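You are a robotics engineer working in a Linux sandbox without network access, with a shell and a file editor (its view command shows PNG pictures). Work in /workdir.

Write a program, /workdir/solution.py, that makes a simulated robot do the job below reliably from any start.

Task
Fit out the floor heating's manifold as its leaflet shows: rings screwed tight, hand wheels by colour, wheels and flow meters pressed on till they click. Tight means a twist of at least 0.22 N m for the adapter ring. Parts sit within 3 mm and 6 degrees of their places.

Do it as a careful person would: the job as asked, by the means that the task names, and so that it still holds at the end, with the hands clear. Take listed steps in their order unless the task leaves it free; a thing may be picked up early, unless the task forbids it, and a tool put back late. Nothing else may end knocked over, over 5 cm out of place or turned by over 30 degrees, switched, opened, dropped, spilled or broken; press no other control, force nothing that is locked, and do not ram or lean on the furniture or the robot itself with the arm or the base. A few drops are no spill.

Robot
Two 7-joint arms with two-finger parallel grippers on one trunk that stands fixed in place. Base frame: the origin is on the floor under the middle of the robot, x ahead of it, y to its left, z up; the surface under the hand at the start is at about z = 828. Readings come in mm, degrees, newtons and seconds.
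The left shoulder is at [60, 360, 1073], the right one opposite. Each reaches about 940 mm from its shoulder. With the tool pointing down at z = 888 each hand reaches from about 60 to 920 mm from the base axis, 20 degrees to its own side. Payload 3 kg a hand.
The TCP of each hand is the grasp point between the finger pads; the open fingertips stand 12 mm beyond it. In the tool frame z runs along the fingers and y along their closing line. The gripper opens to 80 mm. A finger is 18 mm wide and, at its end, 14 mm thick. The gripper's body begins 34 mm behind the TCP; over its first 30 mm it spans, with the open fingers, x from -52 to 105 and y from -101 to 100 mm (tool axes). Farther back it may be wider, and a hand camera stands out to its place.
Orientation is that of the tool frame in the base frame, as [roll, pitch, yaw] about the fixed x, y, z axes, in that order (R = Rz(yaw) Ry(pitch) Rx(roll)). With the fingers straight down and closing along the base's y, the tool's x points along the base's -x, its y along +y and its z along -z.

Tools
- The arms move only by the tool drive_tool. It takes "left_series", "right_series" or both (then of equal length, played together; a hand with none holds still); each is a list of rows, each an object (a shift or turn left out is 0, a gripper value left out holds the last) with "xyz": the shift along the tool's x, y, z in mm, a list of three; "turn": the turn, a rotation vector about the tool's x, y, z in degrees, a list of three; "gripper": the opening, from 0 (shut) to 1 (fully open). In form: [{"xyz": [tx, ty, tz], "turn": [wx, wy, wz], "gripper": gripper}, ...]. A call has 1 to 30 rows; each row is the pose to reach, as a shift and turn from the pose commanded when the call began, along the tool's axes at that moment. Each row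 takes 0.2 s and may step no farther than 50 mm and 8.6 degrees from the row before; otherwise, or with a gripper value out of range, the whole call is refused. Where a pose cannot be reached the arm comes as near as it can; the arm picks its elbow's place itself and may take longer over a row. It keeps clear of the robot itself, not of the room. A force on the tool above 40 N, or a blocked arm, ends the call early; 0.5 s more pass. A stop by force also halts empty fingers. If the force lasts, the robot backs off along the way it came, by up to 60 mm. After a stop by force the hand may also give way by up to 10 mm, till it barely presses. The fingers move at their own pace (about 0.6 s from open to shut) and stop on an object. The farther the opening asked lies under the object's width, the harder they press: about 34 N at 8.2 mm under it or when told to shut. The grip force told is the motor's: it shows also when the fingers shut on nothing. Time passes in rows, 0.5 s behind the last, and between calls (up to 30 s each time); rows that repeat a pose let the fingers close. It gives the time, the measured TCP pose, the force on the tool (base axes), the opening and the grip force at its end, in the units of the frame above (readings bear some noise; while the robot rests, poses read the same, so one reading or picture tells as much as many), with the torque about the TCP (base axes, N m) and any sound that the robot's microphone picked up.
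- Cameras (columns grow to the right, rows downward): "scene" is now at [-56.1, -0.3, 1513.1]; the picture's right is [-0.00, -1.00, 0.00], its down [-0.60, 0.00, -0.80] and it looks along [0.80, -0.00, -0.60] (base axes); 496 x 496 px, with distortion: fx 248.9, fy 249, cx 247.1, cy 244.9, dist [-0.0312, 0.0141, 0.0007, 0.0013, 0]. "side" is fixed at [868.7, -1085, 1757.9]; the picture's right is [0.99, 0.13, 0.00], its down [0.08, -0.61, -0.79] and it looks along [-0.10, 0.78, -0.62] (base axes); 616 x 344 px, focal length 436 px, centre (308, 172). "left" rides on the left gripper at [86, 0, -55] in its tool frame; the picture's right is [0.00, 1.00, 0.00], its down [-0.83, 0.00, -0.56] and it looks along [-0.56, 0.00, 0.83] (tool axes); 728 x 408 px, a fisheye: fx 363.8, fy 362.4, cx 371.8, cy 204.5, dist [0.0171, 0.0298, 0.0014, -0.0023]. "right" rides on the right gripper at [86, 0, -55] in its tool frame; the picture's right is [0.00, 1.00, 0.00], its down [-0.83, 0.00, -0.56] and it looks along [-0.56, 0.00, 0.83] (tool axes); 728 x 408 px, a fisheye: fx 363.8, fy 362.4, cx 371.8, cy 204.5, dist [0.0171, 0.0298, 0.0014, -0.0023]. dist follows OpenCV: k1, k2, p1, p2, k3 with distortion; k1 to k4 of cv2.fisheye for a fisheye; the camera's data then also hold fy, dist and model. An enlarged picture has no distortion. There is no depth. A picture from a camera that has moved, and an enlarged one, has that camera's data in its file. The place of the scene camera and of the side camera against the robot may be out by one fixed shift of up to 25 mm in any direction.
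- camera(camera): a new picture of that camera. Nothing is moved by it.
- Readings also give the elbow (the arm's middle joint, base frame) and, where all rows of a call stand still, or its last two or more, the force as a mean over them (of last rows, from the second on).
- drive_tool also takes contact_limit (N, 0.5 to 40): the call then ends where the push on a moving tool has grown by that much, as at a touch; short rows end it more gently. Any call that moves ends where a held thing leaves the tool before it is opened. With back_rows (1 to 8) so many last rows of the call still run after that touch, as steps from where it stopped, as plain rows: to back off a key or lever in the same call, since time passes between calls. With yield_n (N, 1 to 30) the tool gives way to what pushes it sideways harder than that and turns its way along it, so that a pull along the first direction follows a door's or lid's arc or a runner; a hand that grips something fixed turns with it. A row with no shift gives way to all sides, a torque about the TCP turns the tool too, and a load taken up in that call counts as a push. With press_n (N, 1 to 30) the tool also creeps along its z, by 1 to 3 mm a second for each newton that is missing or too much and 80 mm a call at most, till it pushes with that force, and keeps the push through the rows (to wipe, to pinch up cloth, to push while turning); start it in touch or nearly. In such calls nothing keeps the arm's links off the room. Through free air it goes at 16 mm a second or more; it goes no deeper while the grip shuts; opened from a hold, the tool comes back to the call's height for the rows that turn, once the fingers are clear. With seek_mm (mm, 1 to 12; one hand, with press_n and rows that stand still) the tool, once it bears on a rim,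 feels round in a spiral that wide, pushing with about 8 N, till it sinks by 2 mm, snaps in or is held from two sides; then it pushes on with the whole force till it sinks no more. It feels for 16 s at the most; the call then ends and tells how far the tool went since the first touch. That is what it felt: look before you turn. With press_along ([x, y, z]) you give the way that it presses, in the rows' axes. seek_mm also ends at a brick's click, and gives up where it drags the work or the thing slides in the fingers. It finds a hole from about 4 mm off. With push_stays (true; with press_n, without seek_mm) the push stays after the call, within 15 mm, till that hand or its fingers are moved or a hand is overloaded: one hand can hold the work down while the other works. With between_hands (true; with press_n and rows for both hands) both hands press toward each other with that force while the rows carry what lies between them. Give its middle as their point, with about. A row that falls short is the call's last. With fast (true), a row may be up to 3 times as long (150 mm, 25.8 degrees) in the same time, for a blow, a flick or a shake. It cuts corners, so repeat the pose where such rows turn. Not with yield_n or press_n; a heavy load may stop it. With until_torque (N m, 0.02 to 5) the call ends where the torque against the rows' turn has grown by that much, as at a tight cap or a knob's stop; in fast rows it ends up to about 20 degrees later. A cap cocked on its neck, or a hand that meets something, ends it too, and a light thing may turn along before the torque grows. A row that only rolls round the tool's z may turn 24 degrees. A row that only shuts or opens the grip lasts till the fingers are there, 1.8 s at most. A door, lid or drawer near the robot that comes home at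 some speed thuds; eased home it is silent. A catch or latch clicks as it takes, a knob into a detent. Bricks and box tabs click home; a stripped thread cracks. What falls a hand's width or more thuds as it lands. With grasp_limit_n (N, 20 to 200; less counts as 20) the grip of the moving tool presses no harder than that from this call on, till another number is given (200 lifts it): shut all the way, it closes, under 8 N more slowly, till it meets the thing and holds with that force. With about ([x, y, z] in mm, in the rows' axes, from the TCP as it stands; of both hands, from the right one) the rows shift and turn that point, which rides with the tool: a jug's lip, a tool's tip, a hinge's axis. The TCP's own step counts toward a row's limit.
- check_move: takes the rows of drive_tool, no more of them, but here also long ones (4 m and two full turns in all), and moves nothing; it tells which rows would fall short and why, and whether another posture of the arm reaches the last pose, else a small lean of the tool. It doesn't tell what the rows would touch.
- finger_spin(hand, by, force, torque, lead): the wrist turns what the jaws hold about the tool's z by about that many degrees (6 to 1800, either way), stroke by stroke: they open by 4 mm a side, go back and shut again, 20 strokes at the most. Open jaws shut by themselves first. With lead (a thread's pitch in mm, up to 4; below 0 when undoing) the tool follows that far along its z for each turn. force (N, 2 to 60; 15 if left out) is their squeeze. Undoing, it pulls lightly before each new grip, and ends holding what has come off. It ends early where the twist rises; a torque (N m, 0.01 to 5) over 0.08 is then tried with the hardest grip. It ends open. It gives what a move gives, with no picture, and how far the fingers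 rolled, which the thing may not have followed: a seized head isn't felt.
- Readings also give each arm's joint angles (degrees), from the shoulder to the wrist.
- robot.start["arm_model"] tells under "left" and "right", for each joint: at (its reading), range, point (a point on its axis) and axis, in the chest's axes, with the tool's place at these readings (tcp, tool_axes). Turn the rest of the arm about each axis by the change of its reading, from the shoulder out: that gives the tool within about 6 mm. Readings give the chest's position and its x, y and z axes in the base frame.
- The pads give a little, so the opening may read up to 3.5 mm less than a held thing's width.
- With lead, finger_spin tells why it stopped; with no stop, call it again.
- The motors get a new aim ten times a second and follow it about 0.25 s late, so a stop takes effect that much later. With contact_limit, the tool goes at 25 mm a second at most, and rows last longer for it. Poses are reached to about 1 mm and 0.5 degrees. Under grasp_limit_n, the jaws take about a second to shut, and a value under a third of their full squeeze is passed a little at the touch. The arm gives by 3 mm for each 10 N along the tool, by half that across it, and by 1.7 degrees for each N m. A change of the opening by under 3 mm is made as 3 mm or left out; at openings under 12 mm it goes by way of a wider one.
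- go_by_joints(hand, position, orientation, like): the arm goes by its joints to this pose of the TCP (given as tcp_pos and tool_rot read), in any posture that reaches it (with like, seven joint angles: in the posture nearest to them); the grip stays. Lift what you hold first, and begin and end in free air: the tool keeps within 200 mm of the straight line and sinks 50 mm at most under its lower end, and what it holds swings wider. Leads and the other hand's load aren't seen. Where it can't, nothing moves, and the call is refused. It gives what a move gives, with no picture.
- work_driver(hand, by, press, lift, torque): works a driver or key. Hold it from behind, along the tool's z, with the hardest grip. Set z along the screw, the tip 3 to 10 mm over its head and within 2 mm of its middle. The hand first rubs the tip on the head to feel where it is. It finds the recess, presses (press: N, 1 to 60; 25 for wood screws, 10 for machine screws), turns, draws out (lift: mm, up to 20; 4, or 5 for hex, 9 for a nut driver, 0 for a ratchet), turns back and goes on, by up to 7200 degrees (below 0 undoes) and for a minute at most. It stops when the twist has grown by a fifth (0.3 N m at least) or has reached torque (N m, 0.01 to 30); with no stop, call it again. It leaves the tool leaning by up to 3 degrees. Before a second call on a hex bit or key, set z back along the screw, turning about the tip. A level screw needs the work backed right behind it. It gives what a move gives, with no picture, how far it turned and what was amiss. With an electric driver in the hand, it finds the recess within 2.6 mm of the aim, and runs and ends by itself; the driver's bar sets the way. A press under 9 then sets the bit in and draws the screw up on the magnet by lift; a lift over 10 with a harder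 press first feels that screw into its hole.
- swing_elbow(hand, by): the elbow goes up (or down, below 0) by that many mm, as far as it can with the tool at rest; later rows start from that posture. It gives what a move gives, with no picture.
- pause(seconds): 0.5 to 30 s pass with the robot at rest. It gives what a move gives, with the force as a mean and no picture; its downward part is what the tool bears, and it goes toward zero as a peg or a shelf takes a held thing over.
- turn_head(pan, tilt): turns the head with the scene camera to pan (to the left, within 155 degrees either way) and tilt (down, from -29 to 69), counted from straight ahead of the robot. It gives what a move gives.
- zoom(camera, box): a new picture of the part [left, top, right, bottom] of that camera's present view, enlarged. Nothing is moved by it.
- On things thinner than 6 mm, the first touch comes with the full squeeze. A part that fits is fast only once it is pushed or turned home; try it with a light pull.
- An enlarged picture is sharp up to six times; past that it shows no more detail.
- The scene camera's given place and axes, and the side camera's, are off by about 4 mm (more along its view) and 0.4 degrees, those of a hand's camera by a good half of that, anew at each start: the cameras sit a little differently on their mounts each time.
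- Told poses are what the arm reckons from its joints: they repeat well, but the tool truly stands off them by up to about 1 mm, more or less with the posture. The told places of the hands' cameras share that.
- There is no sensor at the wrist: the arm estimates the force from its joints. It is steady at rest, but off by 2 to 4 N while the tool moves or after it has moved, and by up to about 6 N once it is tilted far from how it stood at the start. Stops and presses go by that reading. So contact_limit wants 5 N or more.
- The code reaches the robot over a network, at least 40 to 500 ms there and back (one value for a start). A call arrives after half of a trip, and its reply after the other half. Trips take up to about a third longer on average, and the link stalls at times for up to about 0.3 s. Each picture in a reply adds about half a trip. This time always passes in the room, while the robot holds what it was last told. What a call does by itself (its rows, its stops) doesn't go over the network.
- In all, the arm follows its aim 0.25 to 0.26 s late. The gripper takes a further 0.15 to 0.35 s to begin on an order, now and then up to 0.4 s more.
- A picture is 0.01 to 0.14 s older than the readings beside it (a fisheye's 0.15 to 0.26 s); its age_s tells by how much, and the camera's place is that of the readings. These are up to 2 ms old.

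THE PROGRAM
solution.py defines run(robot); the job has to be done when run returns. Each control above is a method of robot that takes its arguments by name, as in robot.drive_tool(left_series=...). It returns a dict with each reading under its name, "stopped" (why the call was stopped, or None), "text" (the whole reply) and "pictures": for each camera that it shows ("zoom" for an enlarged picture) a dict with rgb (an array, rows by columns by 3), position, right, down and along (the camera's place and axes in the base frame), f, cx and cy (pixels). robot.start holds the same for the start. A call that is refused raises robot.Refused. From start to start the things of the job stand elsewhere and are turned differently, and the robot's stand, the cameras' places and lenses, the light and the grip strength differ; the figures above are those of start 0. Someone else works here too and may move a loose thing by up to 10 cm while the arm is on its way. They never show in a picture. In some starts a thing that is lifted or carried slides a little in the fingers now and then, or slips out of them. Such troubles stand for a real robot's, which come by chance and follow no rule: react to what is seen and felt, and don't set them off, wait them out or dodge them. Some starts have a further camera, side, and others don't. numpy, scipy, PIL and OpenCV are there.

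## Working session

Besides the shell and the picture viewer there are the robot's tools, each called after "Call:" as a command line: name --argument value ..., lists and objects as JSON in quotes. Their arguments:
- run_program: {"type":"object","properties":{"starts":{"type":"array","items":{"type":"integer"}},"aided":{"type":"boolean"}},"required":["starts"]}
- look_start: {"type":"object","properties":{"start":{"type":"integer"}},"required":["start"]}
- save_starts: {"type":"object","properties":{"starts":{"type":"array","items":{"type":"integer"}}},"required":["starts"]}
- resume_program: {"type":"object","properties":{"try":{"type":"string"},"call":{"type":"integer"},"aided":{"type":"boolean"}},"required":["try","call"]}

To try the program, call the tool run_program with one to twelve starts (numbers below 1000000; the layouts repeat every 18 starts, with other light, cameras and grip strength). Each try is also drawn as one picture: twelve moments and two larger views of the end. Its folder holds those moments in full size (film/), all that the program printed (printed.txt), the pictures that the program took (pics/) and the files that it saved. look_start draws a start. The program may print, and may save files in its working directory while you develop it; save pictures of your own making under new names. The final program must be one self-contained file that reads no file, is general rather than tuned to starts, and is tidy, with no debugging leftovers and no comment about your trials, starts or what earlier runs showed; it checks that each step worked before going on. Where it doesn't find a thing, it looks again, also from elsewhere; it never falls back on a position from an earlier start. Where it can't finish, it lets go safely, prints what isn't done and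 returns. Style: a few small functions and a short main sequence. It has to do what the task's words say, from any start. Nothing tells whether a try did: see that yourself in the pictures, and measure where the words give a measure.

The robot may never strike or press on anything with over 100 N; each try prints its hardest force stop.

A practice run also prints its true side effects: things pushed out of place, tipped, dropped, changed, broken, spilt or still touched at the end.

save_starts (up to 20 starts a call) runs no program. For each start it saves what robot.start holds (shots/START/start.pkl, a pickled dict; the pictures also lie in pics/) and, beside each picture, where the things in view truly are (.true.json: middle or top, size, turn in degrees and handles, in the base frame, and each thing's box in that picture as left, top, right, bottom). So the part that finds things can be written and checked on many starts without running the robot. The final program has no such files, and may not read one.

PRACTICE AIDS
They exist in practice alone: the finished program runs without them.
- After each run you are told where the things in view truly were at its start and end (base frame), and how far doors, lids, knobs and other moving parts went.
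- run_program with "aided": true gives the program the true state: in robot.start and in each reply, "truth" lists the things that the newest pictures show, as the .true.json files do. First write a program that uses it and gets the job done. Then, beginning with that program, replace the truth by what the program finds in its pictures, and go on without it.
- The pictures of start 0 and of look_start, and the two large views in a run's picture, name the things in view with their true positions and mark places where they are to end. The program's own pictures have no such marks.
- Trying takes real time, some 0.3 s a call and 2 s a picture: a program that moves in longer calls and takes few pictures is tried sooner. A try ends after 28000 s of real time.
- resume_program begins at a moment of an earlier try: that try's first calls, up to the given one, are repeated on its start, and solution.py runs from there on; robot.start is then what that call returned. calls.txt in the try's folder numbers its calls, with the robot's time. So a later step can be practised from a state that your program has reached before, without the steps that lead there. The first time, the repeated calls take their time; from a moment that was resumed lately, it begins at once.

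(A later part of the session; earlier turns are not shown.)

```bash
cd /workdir && cat src/4_arm.py src/5_plan.py
```

```text
# --------------------------------------------------------------------------------- the arms

class Chain:
    """An arm's joints, to foresee what it reaches and where its wrist will be."""

    def __init__(self, start, side):
        model = start["arm_model"][side]
        chest = Pose(np.array(start["chest position"]), np.array(start["chest axes"]).T)
        self.rest = np.array(model["at"])
        self.points = np.array([chest.place(*point) for point in model["point"]])
        self.axes = unit(np.array(model["axis"]) @ chest.axes.T)
        self.tool = Pose(chest.place(*model["tcp"]),
                         Rotation.from_matrix(chest.axes @ np.array(model["tool_axes"]).T).as_matrix())
        self.low, self.high = np.array(model["range"]).T + [[6], [-6]]
        self.low[3] = 39  # the elbow is never stretched out
        self.shoulder = self.points[1]

    def posture(self, joints):
        """The tool's pose, and a point and the direction of each joint's axis."""
        matrix, shift, points, axes = np.eye(3), np.zeros(3), [], []
        for point, axis, angle in zip(self.points, self.axes, joints - self.rest):
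            points.append(matrix @ point + shift)
            axes.append(matrix @ axis)
            matrix = matrix @ turn(axis, angle)
            shift = points[-1] - matrix @ point
        return self.tool.moved(matrix, shift), np.array(points), np.array(axes)

    def solve(self, goal, joints):
        """Joint angles near the given ones that put the tool at a pose, or None."""
        def step_for(jacobian, error):
            return jacobian.T @ np.linalg.solve(jacobian @ jacobian.T + 1e-3 * np.eye(6), error)

        for _ in range(25):
            tool, points, axes = self.posture(joints)
            error = np.r_[(goal.origin - tool.origin) / 300,
                          np.radians(rotation_vector(goal.axes @ tool.axes.T))]
            if np.linalg.norm(error) < 3e-3:
                return joints
            error *= min(1, 0.4 / np.linalg.norm(error))
            jacobian = np.vstack([np.cross(axes, tool.origin - points).T / 300, axes.T])
            step = step_for(jacobian, error)
            jacobian[:, np.where(step < 0, joints <= self.low, joints >= self.high)] = 0
            joints = np.clip(joints + np.degrees(step_for(jacobian, error)), self.low, self.high)
        return None

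    def track(self, poses, joints):
        """The joint angles at each of a row of poses, or None if one is out of reach."""
        track = []
        for pose in poses:
            joints = self.solve(pose, joints)
            if joints is None:
                return None
            track.append(joints)
        return track

    def leg(self, start, goal, joints, stride=1):
        """Poses and joint angles from start to goal, rolling whichever way the wrist allows."""
        for long_way in (False, True):
            poses = between(start, goal, 40 * stride, 7.5 * stride, long_way)
            track = self.track(poses, joints)
            if track:
                return poses, track
        return None

    def wrist(self, joints):
        """Balls (x, y, z, radius) that cover the wrist and the forearm."""
        _, points, axes = self.posture(joints)
        back = unit(points[3] - points[4])
        centres = [points[4], points[4] + 70 * axes[5], points[4] + 70 * axes[5] + 90 * back,
                   points[4] + 200 * back]
        return np.column_stack([centres, [66, 66, 60, 72]])


def between(start, goal, step, angle, long_way=False):
    """Poses along the straight way from start to goal; the hand may roll the long way round."""
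    tip = swing(UP, start.axes.T @ goal.axes[:, 2])
    roll = rotation_vector(rotation(-tip) @ start.axes.T @ goal.axes)[2]
    roll -= np.copysign(360, roll) * long_way
    shift = goal.origin - start.origin
    count = 1 + int(max(np.linalg.norm(shift) / step, (np.linalg.norm(tip) + abs(roll)) / angle))
    return [Pose(start.origin + t * shift, start.axes @ rotation(t * tip) @ turn(UP, t * roll))
            for t in np.arange(1, count + 1) / count]


class Arm:
    """One arm with its gripper and camera. What it holds is kept in the tool's frame."""
    OPEN, HOLD = 80.0, 34.0

    def __init__(self, robot, side):
        self.robot, self.side, self.chain = robot, side, Chain(robot.start, side)
        self.fix, self.held, self.grasp, self.clicked = np.zeros(3), None, None, False
        self.attempts_left = 0  # before the held part is better laid down and taken anew
        self.aim, self.misses = None, []  # the pose last chosen, and those that led to trouble
        self.note(robot.start)
        outward = np.sign(self.chain.shoulder[1])
        self.park = Pose(np.array([430, 420 * outward, 1130.0]), tool_axes(0))
        self.park_joints = self.chain.leg(self.chain.tool, self.park, self.chain.rest)[1][-1]

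    def note(self, reply):
        def reading(name):
            return np.array(reply[f"{self.side}_{name}"], float)

        axes = Rotation.from_euler("xyz", reading("tool_rot"), degrees=True).as_matrix()
        self.pose, self.joints = Pose(reading("tcp_pos"), axes), reading("joint angles")
        self.force, self.width = reading("force"), float(reading("width"))
        self.gripping = reading("grip_force") > 8
        self.clicked |= "snap" in reply["text"]
        if self.held and self.width < 5:
            name, self.held = self.held.shape.name, None
            raise Lost(f"the {name} has slipped out of the fingers")
        return reply

    def call(self, control, **arguments):
        try:
            return self.note(control(**arguments))
        except self.robot.Refused as refusal:
            raise Trouble(f"the robot refused a move: {refusal}") from None

    def drive(self, rows, **options):
        return self.call(self.robot.drive_tool, **{self.side + "_series": rows}, **options)

    def rows(self, poses, width=None):
        grip = {} if width is None else {"gripper": min(width / self.OPEN, 1)}
        return [{"xyz": self.pose.local(pose.origin).tolist(), **grip,
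                 "turn": rotation_vector(self.pose.axes.T @ pose.axes).tolist()} for pose in poses]

    def follow(self, poses, width=None):
        """Go through the poses in free air, and come to rest at the last."""
        poses = [*poses, poses[-1]]
        for first in range(0, len(poses), 20):
            piece = poses[first:first + 20]
            stopped = self.drive(self.rows(piece, width))["stopped"]
            if stopped or np.linalg.norm(self.pose.origin - piece[-1].origin) > 6:
                raise Trouble(f"the {self.side} hand did not get there: {stopped}")

    def go(self, goal, width=None):
        self.follow(between(self.pose, goal, 40, 7.5), width)

    def go_exactly(self, goal, width=None):
        for _ in range(3):
            self.go(goal, width)
            if np.linalg.norm(self.pose.origin - goal.origin) < 0.4:
                break

    def bend_elbow(self):
        """A straight elbow might fold the wrong way, so bend it by its joints."""
        if self.joints[3] < self.chain.low[3] - 5:
            goal = self.pose.shifted(40 * unit((self.chain.shoulder - self.pose.origin) * FLAT) + 20 * UP)
            like = self.chain.solve(goal, np.clip(self.joints, self.chain.low, self.chain.high))
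            angles = Rotation.from_matrix(goal.axes).as_euler("xyz", degrees=True)
            if like is not None:
                self.call(self.robot.go_by_joints, hand=self.side, position=goal.origin.tolist(),
                          orientation=angles.tolist(), like=like.tolist())

    def feel_to(self, goal, limit=6):
        """Go slowly; tell whether something was touched on the way."""
        rows = self.rows(between(self.pose, goal, 10, 7.5)[:30])
        return bool(self.drive(rows, contact_limit=limit)["stopped"])

    def come_down(self, goal, height, width=None):
        """Lower the open fingers to a pose, the last stretch of the way by feel."""
        self.go_exactly(goal.shifted(height * UP), width)
        if self.feel_to(goal):
            raise Trouble(f"something is in the way of the {self.side} fingers")
        self.go_exactly(goal)

    def press_home(self):
        """Push the held part down, harder and harder, till it clicks."""
        pushed = 0.0
        while not self.clicked and pushed < 32:
            if self.shift(-2.5 * UP)["stopped"]:
                pushed = 0
                break
            pushed += 2.5
        self.shift((pushed + 1) * UP)
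        if not self.clicked:
            raise Trouble(f"the {self.held.shape.name} does not click")

    def let_go(self, width=None):
        self.shift(0.5 * UP)
        self.release(width or self.grasp.opening)
        self.go(self.pose.shifted(HOVER * UP))

    def get_clear(self):
        """After a mishap: note where it was, and lift the hand from whatever it is at."""
        if self.aim:
            self.misses.append(self.aim)
        self.aim = None
        if self.gripping and not self.held and self.width > 5:
            self.set_jaws(self.width + 10)
        if self.pose.origin[2] < 985:
            self.go(self.pose.shifted(min(HOVER, 990 - self.pose.origin[2]) * UP))

    def shift(self, shift, **options):
        """Move the aim of the hand, which under a load is not where the hand is."""
        return self.drive(self.rows(between(self.pose, self.pose.shifted(shift), 4, 7.5)), **options)

    def circling(self, degrees, step, sink=0.0):
        """Rows that turn the hand clockwise about the upright through its TCP, and lower it."""
        down, shares = -self.pose.axes[2], np.linspace(0, 1, int(abs(degrees) / step) + 2)[1:]
        return [{"xyz": (t * sink * down).tolist(), "turn": (t * degrees * down).tolist()}
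                for t in (*shares, 1)]

    def regrip(self, heading, width, force):
        """Open the jaws, turn the hand to a heading and shut them again."""
        rows = self.circling(self.pose.heading - heading, 23)
        self.drive([{"gripper": width / self.OPEN}, *rows, {**rows[-1], "gripper": 0}],
                   grasp_limit_n=force, fast=True)

    def set_jaws(self, width, force=HOLD):
        self.drive([{"gripper": min(width / self.OPEN, 1)}] * 2, grasp_limit_n=force)

    def release(self, width):
        self.held = None
        self.set_jaws(width)

    def look(self):
        view = View(self.robot.camera(camera=self.side)["pictures"][self.side], self.fix)
        for sign, outline_ in itertools.product((-1, 1), (PAD, FINGER)):
            view.hide(np.array([self.pose.place(x, sign * (self.width / 2 + y), z)
                                for x in (-9.5, 9.5) for y, z in outline_]))
        return view

    def check_load(self, view):
        """See how the part sits in the fingers; tell how far its foot is from where it was put."""
        taken = self.grasp.held.carried_by(self.pose)
        seen = refit_held(view, taken, self.pose.axes[:, 1])
        self.held = seen.seen_from(self.pose)
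        return np.linalg.norm(seen.foot - taken.foot)

    @property
    def load(self):
        return replace(self.grasp, held=self.held)


# --------------------------------------------------------------------------------- planning

PAD = ((0, -6), (0, 12), (14.5, 12), (14.5, -6))  # outlines: outward from the jaw, along the tool
FINGER = ((0, -6), (14.5, -2), (27, -22), (27, -36), (8, -36))
TOP, MARGIN = 7, 8  # columns of a block
TOO_DEAR = 50.0
STEEPEST = 60.0  # lean of a hand
HOVER = 65.0  # from this high over its goal the hand comes straight down
NUDGE = 28.0  # how far a part is pushed to free it
BEHIND = {  # room that is left to other things: from how far back, how far to the left, how high
    "manifold": [(100, 200, 50), (185, 200, 260)],
    "green tray": [(154, 55, 260), (139, 300, 25), (224, 300, 260)],
    "white tray": [(117, 190, 35), (147, 190, 60), (199, 190, 260)]}


def hand_balls(width):
    """Balls (x, y, z, radius) in the tool's frame that cover the hand and its camera."""
    finger = np.vstack([grid((-9.5, 9.5, 5), (0, 14.5, 4), (12, 12, 1)),
                        grid((-9.5, 9.5, 2), (0, 14.5, 2), (-2, 5, 2)),
                        grid((-9.5, 9.5, 2), (21, 21, 1), (-12, -12, 1)),
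                        grid((-9.5, 9.5, 2), (27, 27, 1), (-22, -22, 1))]) + width / 2 * Y
    points = np.vstack([finger, finger * [1, -1, 1],
                        grid((-20, 20, 4), (-101, 101, 15), (-34, -34, 1)),
                        grid((-32, 32, 2), (-101, 101, 9), (-100, -60, 2)),
                        grid((-52, -52, 1), (-30, 30, 6), (-83, -47, 2))])
    return np.vstack([np.column_stack([points, np.zeros(len(points))]),
                      [[92, 0, -66, 21], [55, 0, -80, 20], [0, 0, -130, 46], [0, 0, -190, 48]]])


def part_balls(part):
    heights = np.linspace(0, part.shape.height - 1e-3, 8)
    return np.array([[*part.at(h), part.shape.radius_at(h)] for h in heights])


def carried(balls, pose):
    return np.column_stack([balls[:, :3] @ pose.axes.T + pose.origin, balls[:, 3]])


def block(centre, along, half, top, radius=0.0, margin=6.0, slope=0.0):
    """An upright box with rounded corners, of which a margin should stay free."""
    return [*centre[:2], *unit(along * FLAT + 1e-9 * X)[:2], *half, radius, top, margin, slope]


def box(stand, xs, ys, height, margin=6.0, slope=0.0):
    return block(stand.place(np.mean(xs), np.mean(ys), 0), stand.axes[:, 0],
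                 (np.ptp(xs) / 2, np.ptp(ys) / 2), COUNTER + height, 0.0, margin, slope)


def part_blocks(part):
    sine, blocks = np.linalg.norm(part.axis[:2]), []
    for low, high, r0, r1, _ in part.shape.bands:
        radius = max(r0, r1)
        top = max(part.at(low)[2], part.at(high)[2]) + radius * sine
        blocks.append(block(part.at((low + high) / 2), part.axis,
                            ((high - low) / 2 * sine, radius * sine), top, radius * (1 - sine)))
    return blocks


def tray_blocks(tray):
    x, y = tray.HALF
    rims = [box(tray, (s * x, s * (x - 4)), (-y, y), tray.RIM, 3) for s in (-1, 1)]
    rims += [box(tray, (-x, x), (s * y, s * (y - 4)), tray.RIM, 3) for s in (-1, 1)]
    return [box(tray, (-x, x), (-y, y), tray.FLOOR, 2), *rims,
            *(blocks for cup in tray.cups() for blocks in part_blocks(cup))]


def blocks_behind(stand):
    return [box(stand, (near, 500), (-195, left), height, 12)
            for near, left, height in BEHIND[stand.name]]


def manifold_blocks(manifold):
    return [box(manifold, (-53, -19), (-158, 158), 48), box(manifold, (25, 59), (-158, 158), 60),
            box(manifold, (-78, 78), (-120, 120), 8),
            *(blocks for part in manifold.parts() for blocks in part_blocks(part))]


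def leaflet_blocks(corner):
    return [box(corner, (0, 152), (0, 400), 255, 16, 1.7), box(corner, (0, 192), (0, 400), 5),
            box(corner, (152, 192), (50, 400), 120, 16)]


def gaps(balls, blocks):
    """How far each ball is from each block."""
    x, y, dx, dy, long, wide, radius, top, _, slope = blocks.T
    x, y = balls[:, :1] - x, balls[:, 1:2] - y
    along, across = x * dx + y * dy, abs(y * dx - x * dy) - wide
    over = (balls[:, 2:3] - top + slope * np.maximum(long - along, 0)) / np.hypot(1, slope)
    return apart(apart(abs(along) - long, across) - radius, over) - balls[:, 3:]


def apart(a, b):
    return np.where((a > 0) & (b > 0), np.hypot(a, b), np.maximum(a, b))


def crowding(balls, blocks):
    """The cost of coming as near to the blocks as the balls do."""
    blocks = blocks[blocks[:, TOP] + 2 * blocks[:, MARGIN] > (balls[:, 2] - balls[:, 3]).min()]
    lack = np.maximum(1 - gaps(balls, blocks).min(0) / blocks[:, MARGIN], 0)
    return float(np.sum(6 * lack ** 2 + 4 * lack ** 4 + 30 * np.maximum(lack - 1, 0)))


@dataclass(eq=False)
class Option:
    """A pose of the hand, with the width of what it grips and how much wider the jaws open."""
    pose: Pose
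    cost: float = 0.0
    span: float = 0.0
    slack: float = 0.0
    held: Part = None

    @property
    def opening(self):
        return self.span + self.slack


def awkwardness(arm, pose):
    """Upright hands are liked best, with the camera towards the robot."""
    outward = unit((pose.origin - arm.chain.shoulder) * FLAT + 400 * X)
    missed = sum(pose.resembles(miss) for miss in arm.misses)
    return (pose.lean / 30) ** 2 + 0.5 * (1 + pose.axes[:, 0] @ outward) + 8 * missed


def strain(arm, pose, blocks):
    """The cost of the arm's posture at a pose."""
    chain = arm.chain
    if np.linalg.norm(pose.place(0, 0, -207) - chain.shoulder) > 810:
        return np.inf
    leg = chain.leg(arm.park, pose, arm.park_joints, stride=4)
    track = leg and chain.track([pose, pose.shifted(HOVER * UP)], leg[1][-1])
    if not track:
        return np.inf
    room = np.minimum(track - chain.low, chain.high - track).min(0)
    return 4 * np.sum(np.maximum(1 - room / 16, 0) ** 2) + crowding(chain.wrist(track[0]), blocks)


def catches(option, blocks):
    """Whether the jaws, as they shut on a part, would take something else along."""
    if not option.held:
        return False
    swept = grid((-9, 9, 5), (option.span / 2 + 1.2, option.opening / 2, 4), (7, 12, 2), (0, 0, 1))
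    return gaps(carried(np.vstack([swept, swept * [1, -1, 1, 1]]), option.pose), blocks).min() < -0.3


def cheapest(arm, options, blocks, limit=TOO_DEAR):
    """The option that suits the arm and the room best, with its whole cost; or None."""
    hands, rated, best = {}, [], None
    for option in options:
        if option.pose.lean < STEEPEST and option.cost < limit:
            if option.opening not in hands:
                hands[option.opening] = hand_balls(option.opening)
            cost = crowding(carried(hands[option.opening], option.pose), blocks)
            rated.append(replace(option, cost=option.cost + cost + awkwardness(arm, option.pose)))
    for option in sorted(rated, key=lambda option: option.cost):
        if option.cost >= limit:
            break
        option.cost += strain(arm, option.pose, blocks) + 20 * catches(option, blocks)
        if option.cost < limit:
            best, limit = option, option.cost
    return best


def slanted_grasps(part):
    """Grasps from the part's upper end, after which it can be set down upright."""
    frame, options = rotation(swing(UP, part.axis)), []
    for spin, slant in itertools.product(range(0, 360, 12), (0, 12, 24, 36, 45, 51, -24, -45, -51)):
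        axes = frame @ tool_axes(bearing(part.axis) + spin, slant)
        if abs(axes[2, 1]) > 0.25 or axes[2, 2] > -0.6:
            continue
        for tips, bite in itertools.product(part.shape.grips, (9, 6.5) if part.tilt > 30 else (0,)):
            span = 2 * part.shape.radius_at(tips + 4)
            lift = unit(UP - part.axis[2] * part.axis) * (part.tilt > 30)
            origin = (part.at(tips + pad_reach(-part.axis @ axes))
                      + lift * (pad_reach(-lift @ axes) - bite))
            pose = Pose(origin, axes)
            cost = 3 * part.shape.grips.index(tips) + (bite == 6.5)
            options += [Option(pose, cost + dear, span, slack, part.seen_from(pose))
                        for slack, dear in ((16, 0), (8, 2))]
    return options


def pad_reach(direction):
    """How far the pads extend from the TCP in a direction of the tool's frame."""
    return 9 * abs(direction[0]) + max(12 * direction[2], -6 * direction[2])


def pinches(part):
    """Grasps from straight above of a part that lies, good for turning it."""
    shape, options = part.shape, []
    sides = [(h, 2 * max(r0, r1), 0) for low, high, r0, r1, _ in shape.bands if high - low > 12
             for h in ((low + high) / 2, low + 11, high - 11)]
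    ends = [(shape.height / 2, shape.height, 90)]
    for (h, span, yaw), flip, tip, bite in itertools.product(
            sides + ends, (0, 180), (0, -12, 12), (9, 6.5, 4)):
        axes = turn(part.axis, tip) @ tool_axes(bearing(part.axis) + yaw + flip)
        pose = Pose(part.at(h) + (bite - 12) * axes[:, 2], axes)
        cost = (9 - bite) ** 2 / 5 + yaw / 30
        options += [Option(pose, cost + dear, span, slack, part.seen_from(pose))
                    for slack, dear in ((14, 0), (7, 2))]
    return options


def shoves(part, way, cost):
    """Poses of the shut fingers just behind a part that is to be pushed along a way."""
    behind = np.max(part_balls(part) @ [*-way, 1]) + part.middle @ way + 5
    options = []
    for turned, lean, rise in itertools.product((0, 90, 180, 270), (0, 20), (-4, 0, 4)):
        axes = tool_axes(bearing(way) + turned, lean)
        tips = part.middle - (behind + (14.5 if turned % 180 else 9.5)) * way + rise * UP
        options.append(Option(Pose(tips - 12 * axes[:, 2], axes), cost + (rise + 4) / 2))
    return options


def placements(grasp, target):
    """The poses at which what a grasp holds is at the target."""
    aligned = rotation(swing(grasp.held.axis, target.axis))
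    turned = [turn(target.axis, spin) @ aligned for spin in range(0, 360, 10)]
    return [replace(grasp, pose=Pose(target.foot - axes @ grasp.held.foot, axes), cost=0, slack=10)
            for axes in turned]


def ring_grips(arm, ring, blocks):
    """Grips on a ring, each with the cost of turning the hand by 45 degrees either way."""
    point, options = ring.at(RING.proud + 14.5), []
    for heading, lean in itertools.product((-20, 0, 20), range(0, 31, 5)):
        middle, *ends = (Option(Pose(point, tool_axes(heading + turned, lean)), lean / 10, 35, 11)
                         for turned in (0, -45, 45))
        ends = [cheapest(arm, [end], blocks) for end in ends]
        if all(ends):
            options.append(replace(middle, cost=max(end.cost for end in ends)))
    return options


def hooks(manifold):
    """Poses with the open fingers behind the manifold's front bar."""
    heading = bearing(manifold.axes[:, 0])
    return [Option(Pose(manifold.place(Manifold.FRONT + 38, 0, z), tool_axes(heading, lean)),
                   (z - 40) / 4, Arm.OPEN) for z in (40, 44, 48) for lean in (0, 7, 14)]


def viewpoints(point, distance, heading=0.0):
    """Poses from which the camera has a point in the middle of its free view."""
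    options = []
    for turned, lean, farther in itertools.product((0, -20, 20, -45, 45), (0, 12, 24), (0, 40, 90)):
        axes, far = tool_axes(heading + turned, lean), distance + farther
        cost = (turned / 15) ** 2 + (lean / 15) ** 2 + farther / 20
        options.append(Option(Pose(point - axes @ [-0.2 * far, 0, far], axes), cost, Arm.OPEN))
    return options


def detours(arm, goal):
    """Ever more roundabout ways to a pose, as lists of stops."""
    def aloft(pose):
        inward = unit((arm.chain.shoulder - pose.origin) * FLAT)
        return pose.shifted(back * inward - right * Y + max(height - pose.origin[2], 0) * UP)

    for height, back, right in ((0, 0, 0), (1020, 0, 0), (1020, 50, 0), (1000, 0, 70), (1060, 120, 0),
                                (1060, 50, 120), (1110, 50, 0), (1110, 200, 80)):
        start, end = aloft(arm.pose), aloft(goal)
        yield [start, end, goal]
        yield [start, Pose(end.origin, start.axes), end, goal]
        yield [start, Pose(start.origin, end.axes), end, goal]
    home = arm.park
    yield [start, Pose(home.origin, start.axes), home, Pose(home.origin, end.axes), end, goal]


def way_through(arm, stops):
    poses, track = [arm.pose], [arm.joints]
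    for stop in stops:
        if not np.allclose(stop.place(50, 50, 0), poses[-1].place(50, 50, 0), atol=0.2):
            leg = arm.chain.leg(poses[-1], stop, track[-1])
            if leg is None:
                return None
            poses, track = poses + leg[0], track + leg[1]
    return poses, track


def free_way(arm, goal, blocks):
    """Poses that lead to the goal and keep off each block, or no nearer to it than its ends."""
    balls = hand_balls(arm.width)
    if arm.held:
        balls = np.vstack([balls, part_balls(arm.held)])
    best, least = None, 0.7
    for way in filter(None, (way_through(arm, stops) for stops in detours(arm, goal))):
        room = np.array([gaps(np.vstack([carried(balls, pose), arm.chain.wrist(joints)]), blocks).min(0)
                         for pose, joints in zip(*way)])
        wanted = np.minimum(room[[0, -1]].min(0), 25)
        lack = np.max((wanted - room.min(0)) / np.maximum(wanted, 5))
        if lack < least:
            best, least = way[0], lack
        if lack < 0.1:
            break
    if best is None:
        raise Trouble(f"there is no free way for the {arm.side} hand")
    return best
```

```bash
cd /workdir && cat src/6_job.py
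```

```text
# --------------------------------------------------------------------------------- the room

class Bench:
    """What is known of the things on the counter, and how the hands get about among them."""
    CLOSE, NEAR, FAR = 115.0, 135.0, 225.0  # from where a part, the manifold, a tray are looked at
    PROPPED = (62, 46, 31, 112)  # tilts of a part that leans on something

    def __init__(self, robot):
        self.left, self.right = self.arms = Arm(robot, "left"), Arm(robot, "right")
        self.fixtures, self.manifold, self.trays = [], None, {}
        self.loose = {arm: [] for arm in self.arms}
        self.supplies = {self.left: (INSERT, RING), self.right: (*WHEELS.values(), METER)}
        self.colours = ()

    def blocks(self):
        blocks = self.fixtures + (manifold_blocks(self.manifold) if self.manifold else [])
        blocks += sum(map(tray_blocks, self.trays.values()), [])
        return np.array(blocks + sum(map(part_blocks, sum(self.loose.values(), [])), []))

    def keeper(self, shape):
        """The arm on whose side the tray with the parts of a shape is."""
        return self.left if shape in self.supplies[self.left] else self.right

    def other(self, arm):
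        return self.right if arm is self.left else self.left

    def floor_at(self, point):
        return COUNTER + Tray.FLOOR * any(tray.holds(point) for tray in self.trays.values())

    def choose(self, arm, options, purpose):
        option = cheapest(arm, options, self.blocks())
        if option is None:
            raise Trouble(f"the {arm.side} hand finds no room to {purpose}")
        arm.aim = option.pose
        return option

    def move(self, arm, goal, width=None):
        arm.bend_elbow()
        arm.follow(free_way(arm, goal, self.blocks()), width)

    def park(self, arm):
        if np.linalg.norm(arm.pose.origin - arm.park.origin) > 10:
            self.move(arm, arm.park)

    def travel(self, arm, goal, width=None):
        self.park(self.other(arm))
        self.move(arm, goal, width)

    def view(self, arm, point, distance, heading=0.0):
        pose = self.choose(arm, viewpoints(point, distance, heading), "look").pose
        self.travel(arm, pose, None if arm.held else Arm.OPEN)
        return arm.look()

    def search(self, arm, guess):
        """Find the manifold or a tray, looking from other places if need be."""
        for shift in (0 * X, 130 * Y, -130 * Y, -110 * X, 110 * X):
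            view = self.view(arm, guess.origin + shift + 20 * UP, self.FAR)
            stand = find_stand(view, guess.shifted(shift), (150, 150))
            if stand.score > 1.1:
                return stand
        raise Trouble(f"the {guess.name} is nowhere to be seen")

    def view_manifold(self, arm, heading=0.0, station=None):
        """Look at the manifold from nearby, and note where it is now."""
        across = 0 if station is None else 0.6 * Manifold.ACROSS[station]
        for again in (0, 1, 2):
            view = self.view(arm, self.manifold.place(0, across, 70), self.NEAR + 20 * again, heading)
            seen = refit_stand(view, self.manifold, 8)
            if seen.score > 1.0:
                self.manifold = refit_stand(view, seen, 2)
                return view
            self.manifold = self.search(arm, self.manifold)
        raise Trouble("the manifold cannot be made out")

    def view_tray(self, arm):
        for _ in range(3):
            view = self.view(arm, self.trays[arm].origin, self.FAR)
            seen = refit_stand(view, self.trays[arm], 9)
            if seen.score > 1.1:
                self.trays[arm] = seen
                return view
            self.trays[arm] = self.search(arm, self.trays[arm])
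        raise Trouble(f"the {self.trays[arm].name} cannot be made out")

    def calibrate(self, arm):
        """Learn how the hand's camera sits on its mount."""
        fixes = []
        for heading in (0, 20, -20, 40, -40):
            view = self.view(arm, self.manifold.place(0, 0, 70), self.NEAR, heading)
            fix, score = camera_fix(view.picture, arm.pose, arm.width)
            if score > 1.4:
                fixes.append(fix)
            if len(fixes) == 3:
                arm.fix = np.median(fixes, 0)
                return
        raise Trouble(f"the {arm.side} camera does not show the fingers")

    def get_bearings(self):
        self.fixtures = [block(0 * X, X, (3000, 3000), COUNTER, margin=2)]
        for arm in self.arms:
            arm.go(arm.park)
        self.manifold = self.search(self.left, Manifold(np.array([720, 0, COUNTER]), np.eye(3)))
        self.fixtures += blocks_behind(self.manifold)
        for arm, name, y in ((self.right, "white tray", -325), (self.left, "green tray", 320)):
            self.calibrate(arm)
            self.colours = collar_colours(self.view_manifold(arm), self.manifold)
            guess = Tray(self.manifold.origin + [-20, y, 0], np.eye(3), name=name)
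            self.trays[arm] = self.search(arm, guess)
            self.fixtures += blocks_behind(self.trays[arm])
        self.fixtures += leaflet_blocks(find_leaflet(self.view_tray(self.left), self.trays[self.left]))

    def missing(self, shape):
        wanted = 1 if shape in WHEELS.values() else 4
        return wanted - sum(fitted is shape for fitted, _ in self.manifold.fitted)

    def note_parts(self, arm, view, shapes, centre, reach, closely=False):
        """Add the loose parts that a picture shows to those that are known."""
        known, cups = self.loose[arm], self.trays[arm].cups()
        taken = np.array(self.fixtures + manifold_blocks(self.manifold))
        found = [part for shape in shapes for part in find_parts(
            view, shape, centre, reach, self.floor_at, cups,
            2 if closely else self.missing(shape) + 2, shape.tilts + self.PROPPED * closely)]
        for part in sorted(found, key=lambda part: part.shape.doubt - part.score):
            line_of_sight = np.linspace([*part.middle, 4], [*view.eye, 4], 30)
            if (part.score > part.shape.doubt * (1 if closely else 0.78)
                    and gaps(line_of_sight, taken).min() > 0
                    and len(self.known(arm, part.shape)) < self.missing(part.shape)
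                    and all(np.linalg.norm(other.middle - part.middle) > 13 for other in known)):
                known.append(part)
                if closely:
                    return

    def known(self, arm, shape):
        return [part for part in self.loose[arm] if part.shape is shape]

    def inspect(self, arm, parts):
        """Look from nearby at those parts that lie or are not plain to see."""
        for part in parts:
            if part.tilt > 30 or part.score < part.shape.doubt + 0.35:
                view = self.view(arm, part.middle, self.CLOSE)
                self.loose[arm].remove(part)
                self.note_parts(arm, view, [part.shape], part.middle, (20, 20), closely=True)

    def survey(self, arm, shape):
        """The loose parts of a shape: in their tray, or else anywhere about it."""
        view, inward = self.view_tray(arm), -np.sign(arm.chain.shoulder[1]) * Y
        self.loose[arm], shapes = [], list(filter(self.missing, self.supplies[arm]))
        self.note_parts(arm, view, shapes, self.trays[arm].origin, (112, 140))
        self.inspect(arm, self.known(arm, shape))
        for shift, heading in ((-50 * X, 25), (170 * inward, 0), (-130 * inward, 0), (80 * X, -25),
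                               (330 * inward - 50 * X, 0)):
            if not self.known(arm, shape):
                centre = self.trays[arm].origin + shift
                with suppress(Trouble):
                    view = self.view(arm, centre, self.FAR, heading)
                    self.note_parts(arm, view, shapes, centre, (130, 170))
                    self.inspect(arm, self.known(arm, shape))
        return self.known(arm, shape)


# --------------------------------------------------------------------------------- the work

class Fitter(Bench):
    """Takes the parts from their trays and puts them on the manifold."""

    def grasps_for(self, arm, parts, station):
        """Grasps with which a part can also be brought to its seat, the cost of that included."""
        blocks, seatings, grasps = self.blocks(), {}, []
        for grasp in sum(map(slanted_grasps, parts), []):
            key = tuple(np.round([*grasp.held.axis * 20, *grasp.held.foot / 4]))
            if key not in seatings:
                seat = self.manifold.seat(grasp.held.shape, station)
                seatings[key] = cheapest(arm, placements(grasp, seat), blocks)
            if seatings[key]:
                grasps.append(replace(grasp, cost=grasp.cost + seatings[key].cost))
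        return grasps

    def fetch(self, arm, shape, station):
        """Pick up a part for a station; one that is awkward to take is first laid down anew."""
        keeper = self.keeper(shape)
        for bother in (10, 20, 35, TOO_DEAR):
            parts = self.survey(keeper, shape)
            if not parts:
                raise Trouble(f"no {shape.name} is to be found")
            grasp = cheapest(arm, self.grasps_for(arm, parts, station), self.blocks())
            helps = sum((pinches(part) if part.tilt > 30 else slanted_grasps(part)
                         for part in parts if part.tilt > 30 or arm is not keeper), [])
            help_ = cheapest(keeper, helps, self.blocks(), grasp.cost - bother if grasp else TOO_DEAR)
            if help_:
                self.pick(keeper, help_)
                self.lay_down(keeper, arm)
            elif grasp:
                return self.pick(arm, grasp)
            else:
                self.nudge(keeper, parts[0])
        raise Trouble(f"no {shape.name} can be taken hold of")

    def nudge(self, arm, part):
        """Push a part that is hemmed in to where the fingers have room for it."""
        self.loose[arm].remove(part)
        others, options = self.blocks(), []
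        walls = others[others[:, TOP] > self.floor_at(part.middle) + 2]
        for heading in range(0, 360, 30):
            way = turn(UP, heading) @ X
            stages = [replace(part, foot=part.foot + share * NUDGE * way) for share in (0.5, 1)]
            if all(gaps(part_balls(stage), walls).min() > -2 for stage in stages):
                later = cheapest(arm, slanted_grasps(stages[1]) + pinches(stages[1]), others)
                options += shoves(part, way, later.cost / 2 if later else TOO_DEAR / 2)
        self.loose[arm].append(part)
        pose = self.choose(arm, options, f"push the {part.shape.name} free").pose
        way = unit((part.middle - pose.place(0, 0, 12)) * FLAT)
        self.travel(arm, pose.shifted(HOVER * UP), 0)
        arm.come_down(pose, 45)
        arm.feel_to(pose.shifted((NUDGE + 5) * way), 8)
        arm.go(arm.pose.shifted(HOVER * UP))

    def pick(self, arm, grasp):
        """Look at the part once more from above, grip it and lift it."""
        planned, arm.aim = grasp.held.carried_by(grasp.pose), grasp.pose
        loose, tray = (things[self.keeper(planned.shape)] for things in (self.loose, self.trays))
        part = min(loose, key=lambda part: np.linalg.norm(part.middle - planned.middle))
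        screens = [other for other in loose if other is not part] + tray.cups()
        self.travel(arm, grasp.pose.shifted(HOVER * UP), Arm.OPEN)
        seen = refit_part(arm.look(), part, 4, screens)
        if seen.score < 0.8 * part.shape.doubt or np.linalg.norm(seen.foot - part.foot) > 5:
            raise Trouble(f"the {part.shape.name} is no longer where it was")
        matrix = turn(UP, bearing(seen.axis) - bearing(part.axis))
        pose = grasp.pose.moved(matrix, seen.foot - matrix @ part.foot)
        arm.come_down(pose, 45, grasp.opening)
        arm.set_jaws(0)
        if abs(arm.width + 0.7 - grasp.span) > 3:
            arm.release(grasp.opening)
            raise Trouble(f"the fingers have not got the {part.shape.name}")
        arm.held, arm.grasp, arm.attempts_left = grasp.held, grasp, 2
        loose.remove(part)
        arm.go(pose.shifted(HOVER * UP))

    def spots(self, arm, shape, tilt):
        """Places in its tray where a part could wait for an arm, those with most room first."""
        blocks, tray, spots = self.blocks(), self.trays[self.keeper(shape)], []
        blocks = blocks[blocks[:, TOP] > COUNTER + Tray.FLOOR + 2]
        for x, y, turned in grid((-50, 50, 5), (-90, 90, 7), (-30, 30, 3) if tilt else (0, 0, 1)):
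            point = tray.place(x, y, Tray.FLOOR)
            axis = turn(UP, bearing(arm.chain.shoulder - point) + turned) @ turn(Y, tilt) @ UP
            part = Part(shape, point - shape.height / 2 * axis * FLAT + shape.sag(tilt) * UP, axis)
            spots.append(replace(part, score=gaps(part_balls(part), blocks).min()))
        return sorted(spots, key=lambda part: -part.score)[:20]

    def lay_down(self, arm, taker):
        """Put the held part into its tray where it is easy for the taker to pick up."""
        arm.check_load(self.view(arm, self.trays[arm].origin, self.NEAR + 30))
        blocks, options = self.blocks(), []
        for tilt in arm.held.shape.tilts:
            if abs(tilt_of(-arm.held.axis) - tilt) < STEEPEST:
                for spot in self.spots(taker, arm.held.shape, tilt):
                    later = cheapest(taker, slanted_grasps(spot), blocks)
                    dear = later.cost if later else TOO_DEAR / 2
                    options += [replace(way, cost=dear) for way in placements(arm.load, spot)]
        pose = self.choose(arm, options, f"lay the {arm.held.shape.name} down").pose
        self.travel(arm, pose.shifted(HOVER * UP))
        arm.go(pose.shifted(15 * UP))
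        arm.feel_to(pose.shifted(-2 * UP), 5)
        arm.let_go()

    def seating(self, arm, station):
        """The pose of the hand at which the held part rests on its seat."""
        seat = self.manifold.seat(arm.held.shape, station)
        rest = replace(seat, foot=seat.at(seat.shape.proud))
        return self.choose(arm, placements(arm.load, rest), f"fit the {seat.shape.name}").pose

    def check_aim(self, arm, station):
        """A last look that the part has not slid; and that an insert is over its spigot."""
        view, shape, before = arm.look(), arm.held.shape, arm.held
        arm.check_load(view)
        if np.linalg.norm(np.cross(arm.held.foot - before.foot, before.axis)) > 2.2:
            raise Trouble(f"the {shape.name} has slid in the fingers")
        screens = [arm.held.carried_by(arm.pose), *self.manifold.parts()[8:]]
        spigot = self.manifold.seat(SPIGOT, station)
        in_sight = len(marks_of([spigot], view.eye, screens).edges) > 30
        if shape is INSERT and in_sight and refit_part(view, spigot, 2.5, screens).score < 1:
            raise Trouble(f"there is no spigot under the {shape.name}")

    def put_in(self, arm, station):
        """Lower the held part into its seat, feeling for the opening if it meets the rim."""
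        shape, heading = arm.held.shape, np.clip(self.seating(arm, station).heading, -45, 45)
        if arm.check_load(self.view_manifold(arm, heading, station)) > 7:
            raise Trouble(f"the {shape.name} sits badly in the fingers")
        pose, arm.clicked = self.seating(arm, station), False
        self.travel(arm, pose.shifted(HOVER * UP))
        arm.come_down(pose.shifted((shape.depth + 7) * UP), HOVER - shape.depth - 7)
        self.check_aim(arm, station)
        touched = arm.feel_to(pose.shifted(-7 * UP))
        if touched and arm.pose.origin[2] - pose.origin[2] > shape.depth / 2:
            down = -arm.pose.axes[2]
            arm.drive([{"xyz": [0, 0, 0]}] * 2, press_n=10, seek_mm=4, press_along=down.tolist())
        if not touched or arm.pose.origin[2] - pose.origin[2] > shape.depth / 2:
            raise Trouble(f"the {shape.name} does not find its seat")

    def confirm(self, arm, shape, station):
        """See, from one side or another, that the part last fitted is on its seat."""
        for heading in (0, 30, -30):
            view = self.view_manifold(arm, heading, station)
            *others, seat = self.manifold.parts()
            seat = replace(seat, foot=seat.at(0 if shape.clicks else shape.proud))
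            if fit_part(view, seat, [1.5 * X, 1.5 * Y], screens=others).score > 0.75:
                return
        self.manifold.fitted = self.manifold.fitted[:-1]
        raise Trouble(f"the {shape.name} is not seen in its place")

    def fitter_for(self, shape, station):
        """The arm that is to fit a part: its keeper, unless the other reaches the seat far better."""
        arm, grasps = self.keeper(shape), slanted_grasps(self.manifold.seat(shape, station))
        own = cheapest(arm, grasps, self.blocks())
        better = cheapest(self.other(arm), grasps, self.blocks(), own.cost - 12 if own else TOO_DEAR)
        return self.other(arm) if better else arm

    def fit(self, shape, station):
        arm = self.fitter_for(shape, station)
        if (shape, station) not in self.manifold.fitted:
            for hand in self.arms:
                if hand.held and (hand is not arm or not hand.attempts_left):
                    self.lay_down(hand, arm)
            if not arm.held:
                self.fetch(arm, shape, station)
            arm.attempts_left -= 1
            self.put_in(arm, station)
            if shape.clicks:
                arm.press_home()
            self.manifold.fitted += ((shape, station),)
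            arm.let_go()
        self.confirm(arm, shape, station)

    def best_arm(self, options, purpose):
        """The arm that has the cheapest of its options, the nearer one being preferred."""
        def cost(arm):
            option = cheapest(arm, options(arm), self.blocks())
            if option is None:
                return np.inf
            return option.cost + np.linalg.norm(option.pose.origin - arm.chain.shoulder) / 20

        arm = min(self.arms, key=cost)
        self.choose(arm, options(arm), purpose)
        return arm

    def screw_tight(self, station):
        """Run a ring down in strokes, with a grip that slips at well over the twist wanted."""
        def grips(arm):
            return ring_grips(arm, self.manifold.seat(RING, station), self.blocks())

        arm = self.best_arm(grips, "screw the ring")
        self.view_manifold(arm, 0, station)
        grip, tight = self.choose(arm, grips(arm), "screw the ring"), False
        self.travel(arm, grip.pose.shifted(HOVER * UP), grip.opening)
        arm.come_down(grip.pose, 25)
        for stroke in range(24):
            arm.regrip(grip.pose.heading + 45, grip.opening, 30)
            if abs(arm.width - grip.span) > 3:
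                raise Trouble("the fingers have not got the ring")
            if stroke >= 13 and not tight:
                tight = arm.drive(arm.circling(42, 6), until_torque=0.3)["stopped"]
                continue
            arm.drive(arm.circling(90, 23, LEAD / 4 * (stroke < 10)), fast=True)
            if tight:
                return arm.let_go(grip.opening)
        raise Trouble("the ring does not come tight")

    def bring_near(self, home):
        """If the back row is hard to reach, draw the manifold a little nearer by its front bar."""
        if all(np.linalg.norm((spigot.foot - arm.chain.shoulder) * FLAT) < 890
               for spigot in self.manifold.parts()[:4] for arm in self.arms):
            return
        arm = self.best_arm(lambda _: hooks(self.manifold), "draw the manifold near")
        for tries_left in reversed(range(8)):
            self.view_manifold(arm)
            back, pull = -self.manifold.axes[:, 0], 42 - np.linalg.norm(self.manifold.origin - home)
            if pull < 5 or not tries_left:
                return
            pose = self.choose(arm, hooks(self.manifold), "draw the manifold near").pose
            self.travel(arm, pose.shifted(HOVER * UP), Arm.OPEN)
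            arm.come_down(pose, HOVER)
            arm.feel_to(pose.shifted((pull + 15) * back + 10 * UP), 30)
            arm.shift(-12 * back)
            self.manifold = self.manifold.shifted(max(pose.origin[0] - arm.pose.origin[0], 0) * back)
            arm.go(arm.pose.shifted(HOVER * UP))

    def persist(self, step, *arguments):
        """Do a step; after a mishap get the hands clear and try it again."""
        for tries_left in reversed(range(9)):
            try:
                return step(*arguments)
            except Trouble:
                for arm in self.arms:
                    with suppress(Trouble):
                        arm.get_clear()
                if not tries_left:
                    raise

    def steps(self):
        """The leaflet's steps in their order: a name, a method and its arguments."""
        def fitting(shape, station):
            return f"{shape.name} at station {station + 1}", self.fit, shape, station

        return [*(fitting(shape, k) for shape in (INSERT, RING) for k in (3, 2, 1, 0)),
                *((f"tightening at station {k + 1}", self.screw_tight, k) for k in range(4)),
                *(fitting(WHEELS[colour], k) for k, colour in enumerate(self.colours)),
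                *(fitting(METER, k) for k in range(4))]

    def clear_away(self):
        """Lay down whatever is still held, and take the hands away."""
        for arm in self.arms:
            with suppress(Trouble):
                if arm.held:
                    self.persist(self.lay_down, arm, arm)
            with suppress(Trouble):
                self.park(arm)


def run(robot):
    job, todo = Fitter(robot), [("the whole job",)]
    try:
        job.persist(job.get_bearings)
        todo = job.steps()
        with suppress(Trouble):
            job.persist(job.bring_near, job.manifold.origin)
        while todo:
            job.persist(*todo[0][1:])
            todo.pop(0)
    except Trouble as trouble:
        print(f"Stopped, because {trouble}. Not done: {', '.join(step[0] for step in todo)}.")
    job.clear_away()
```

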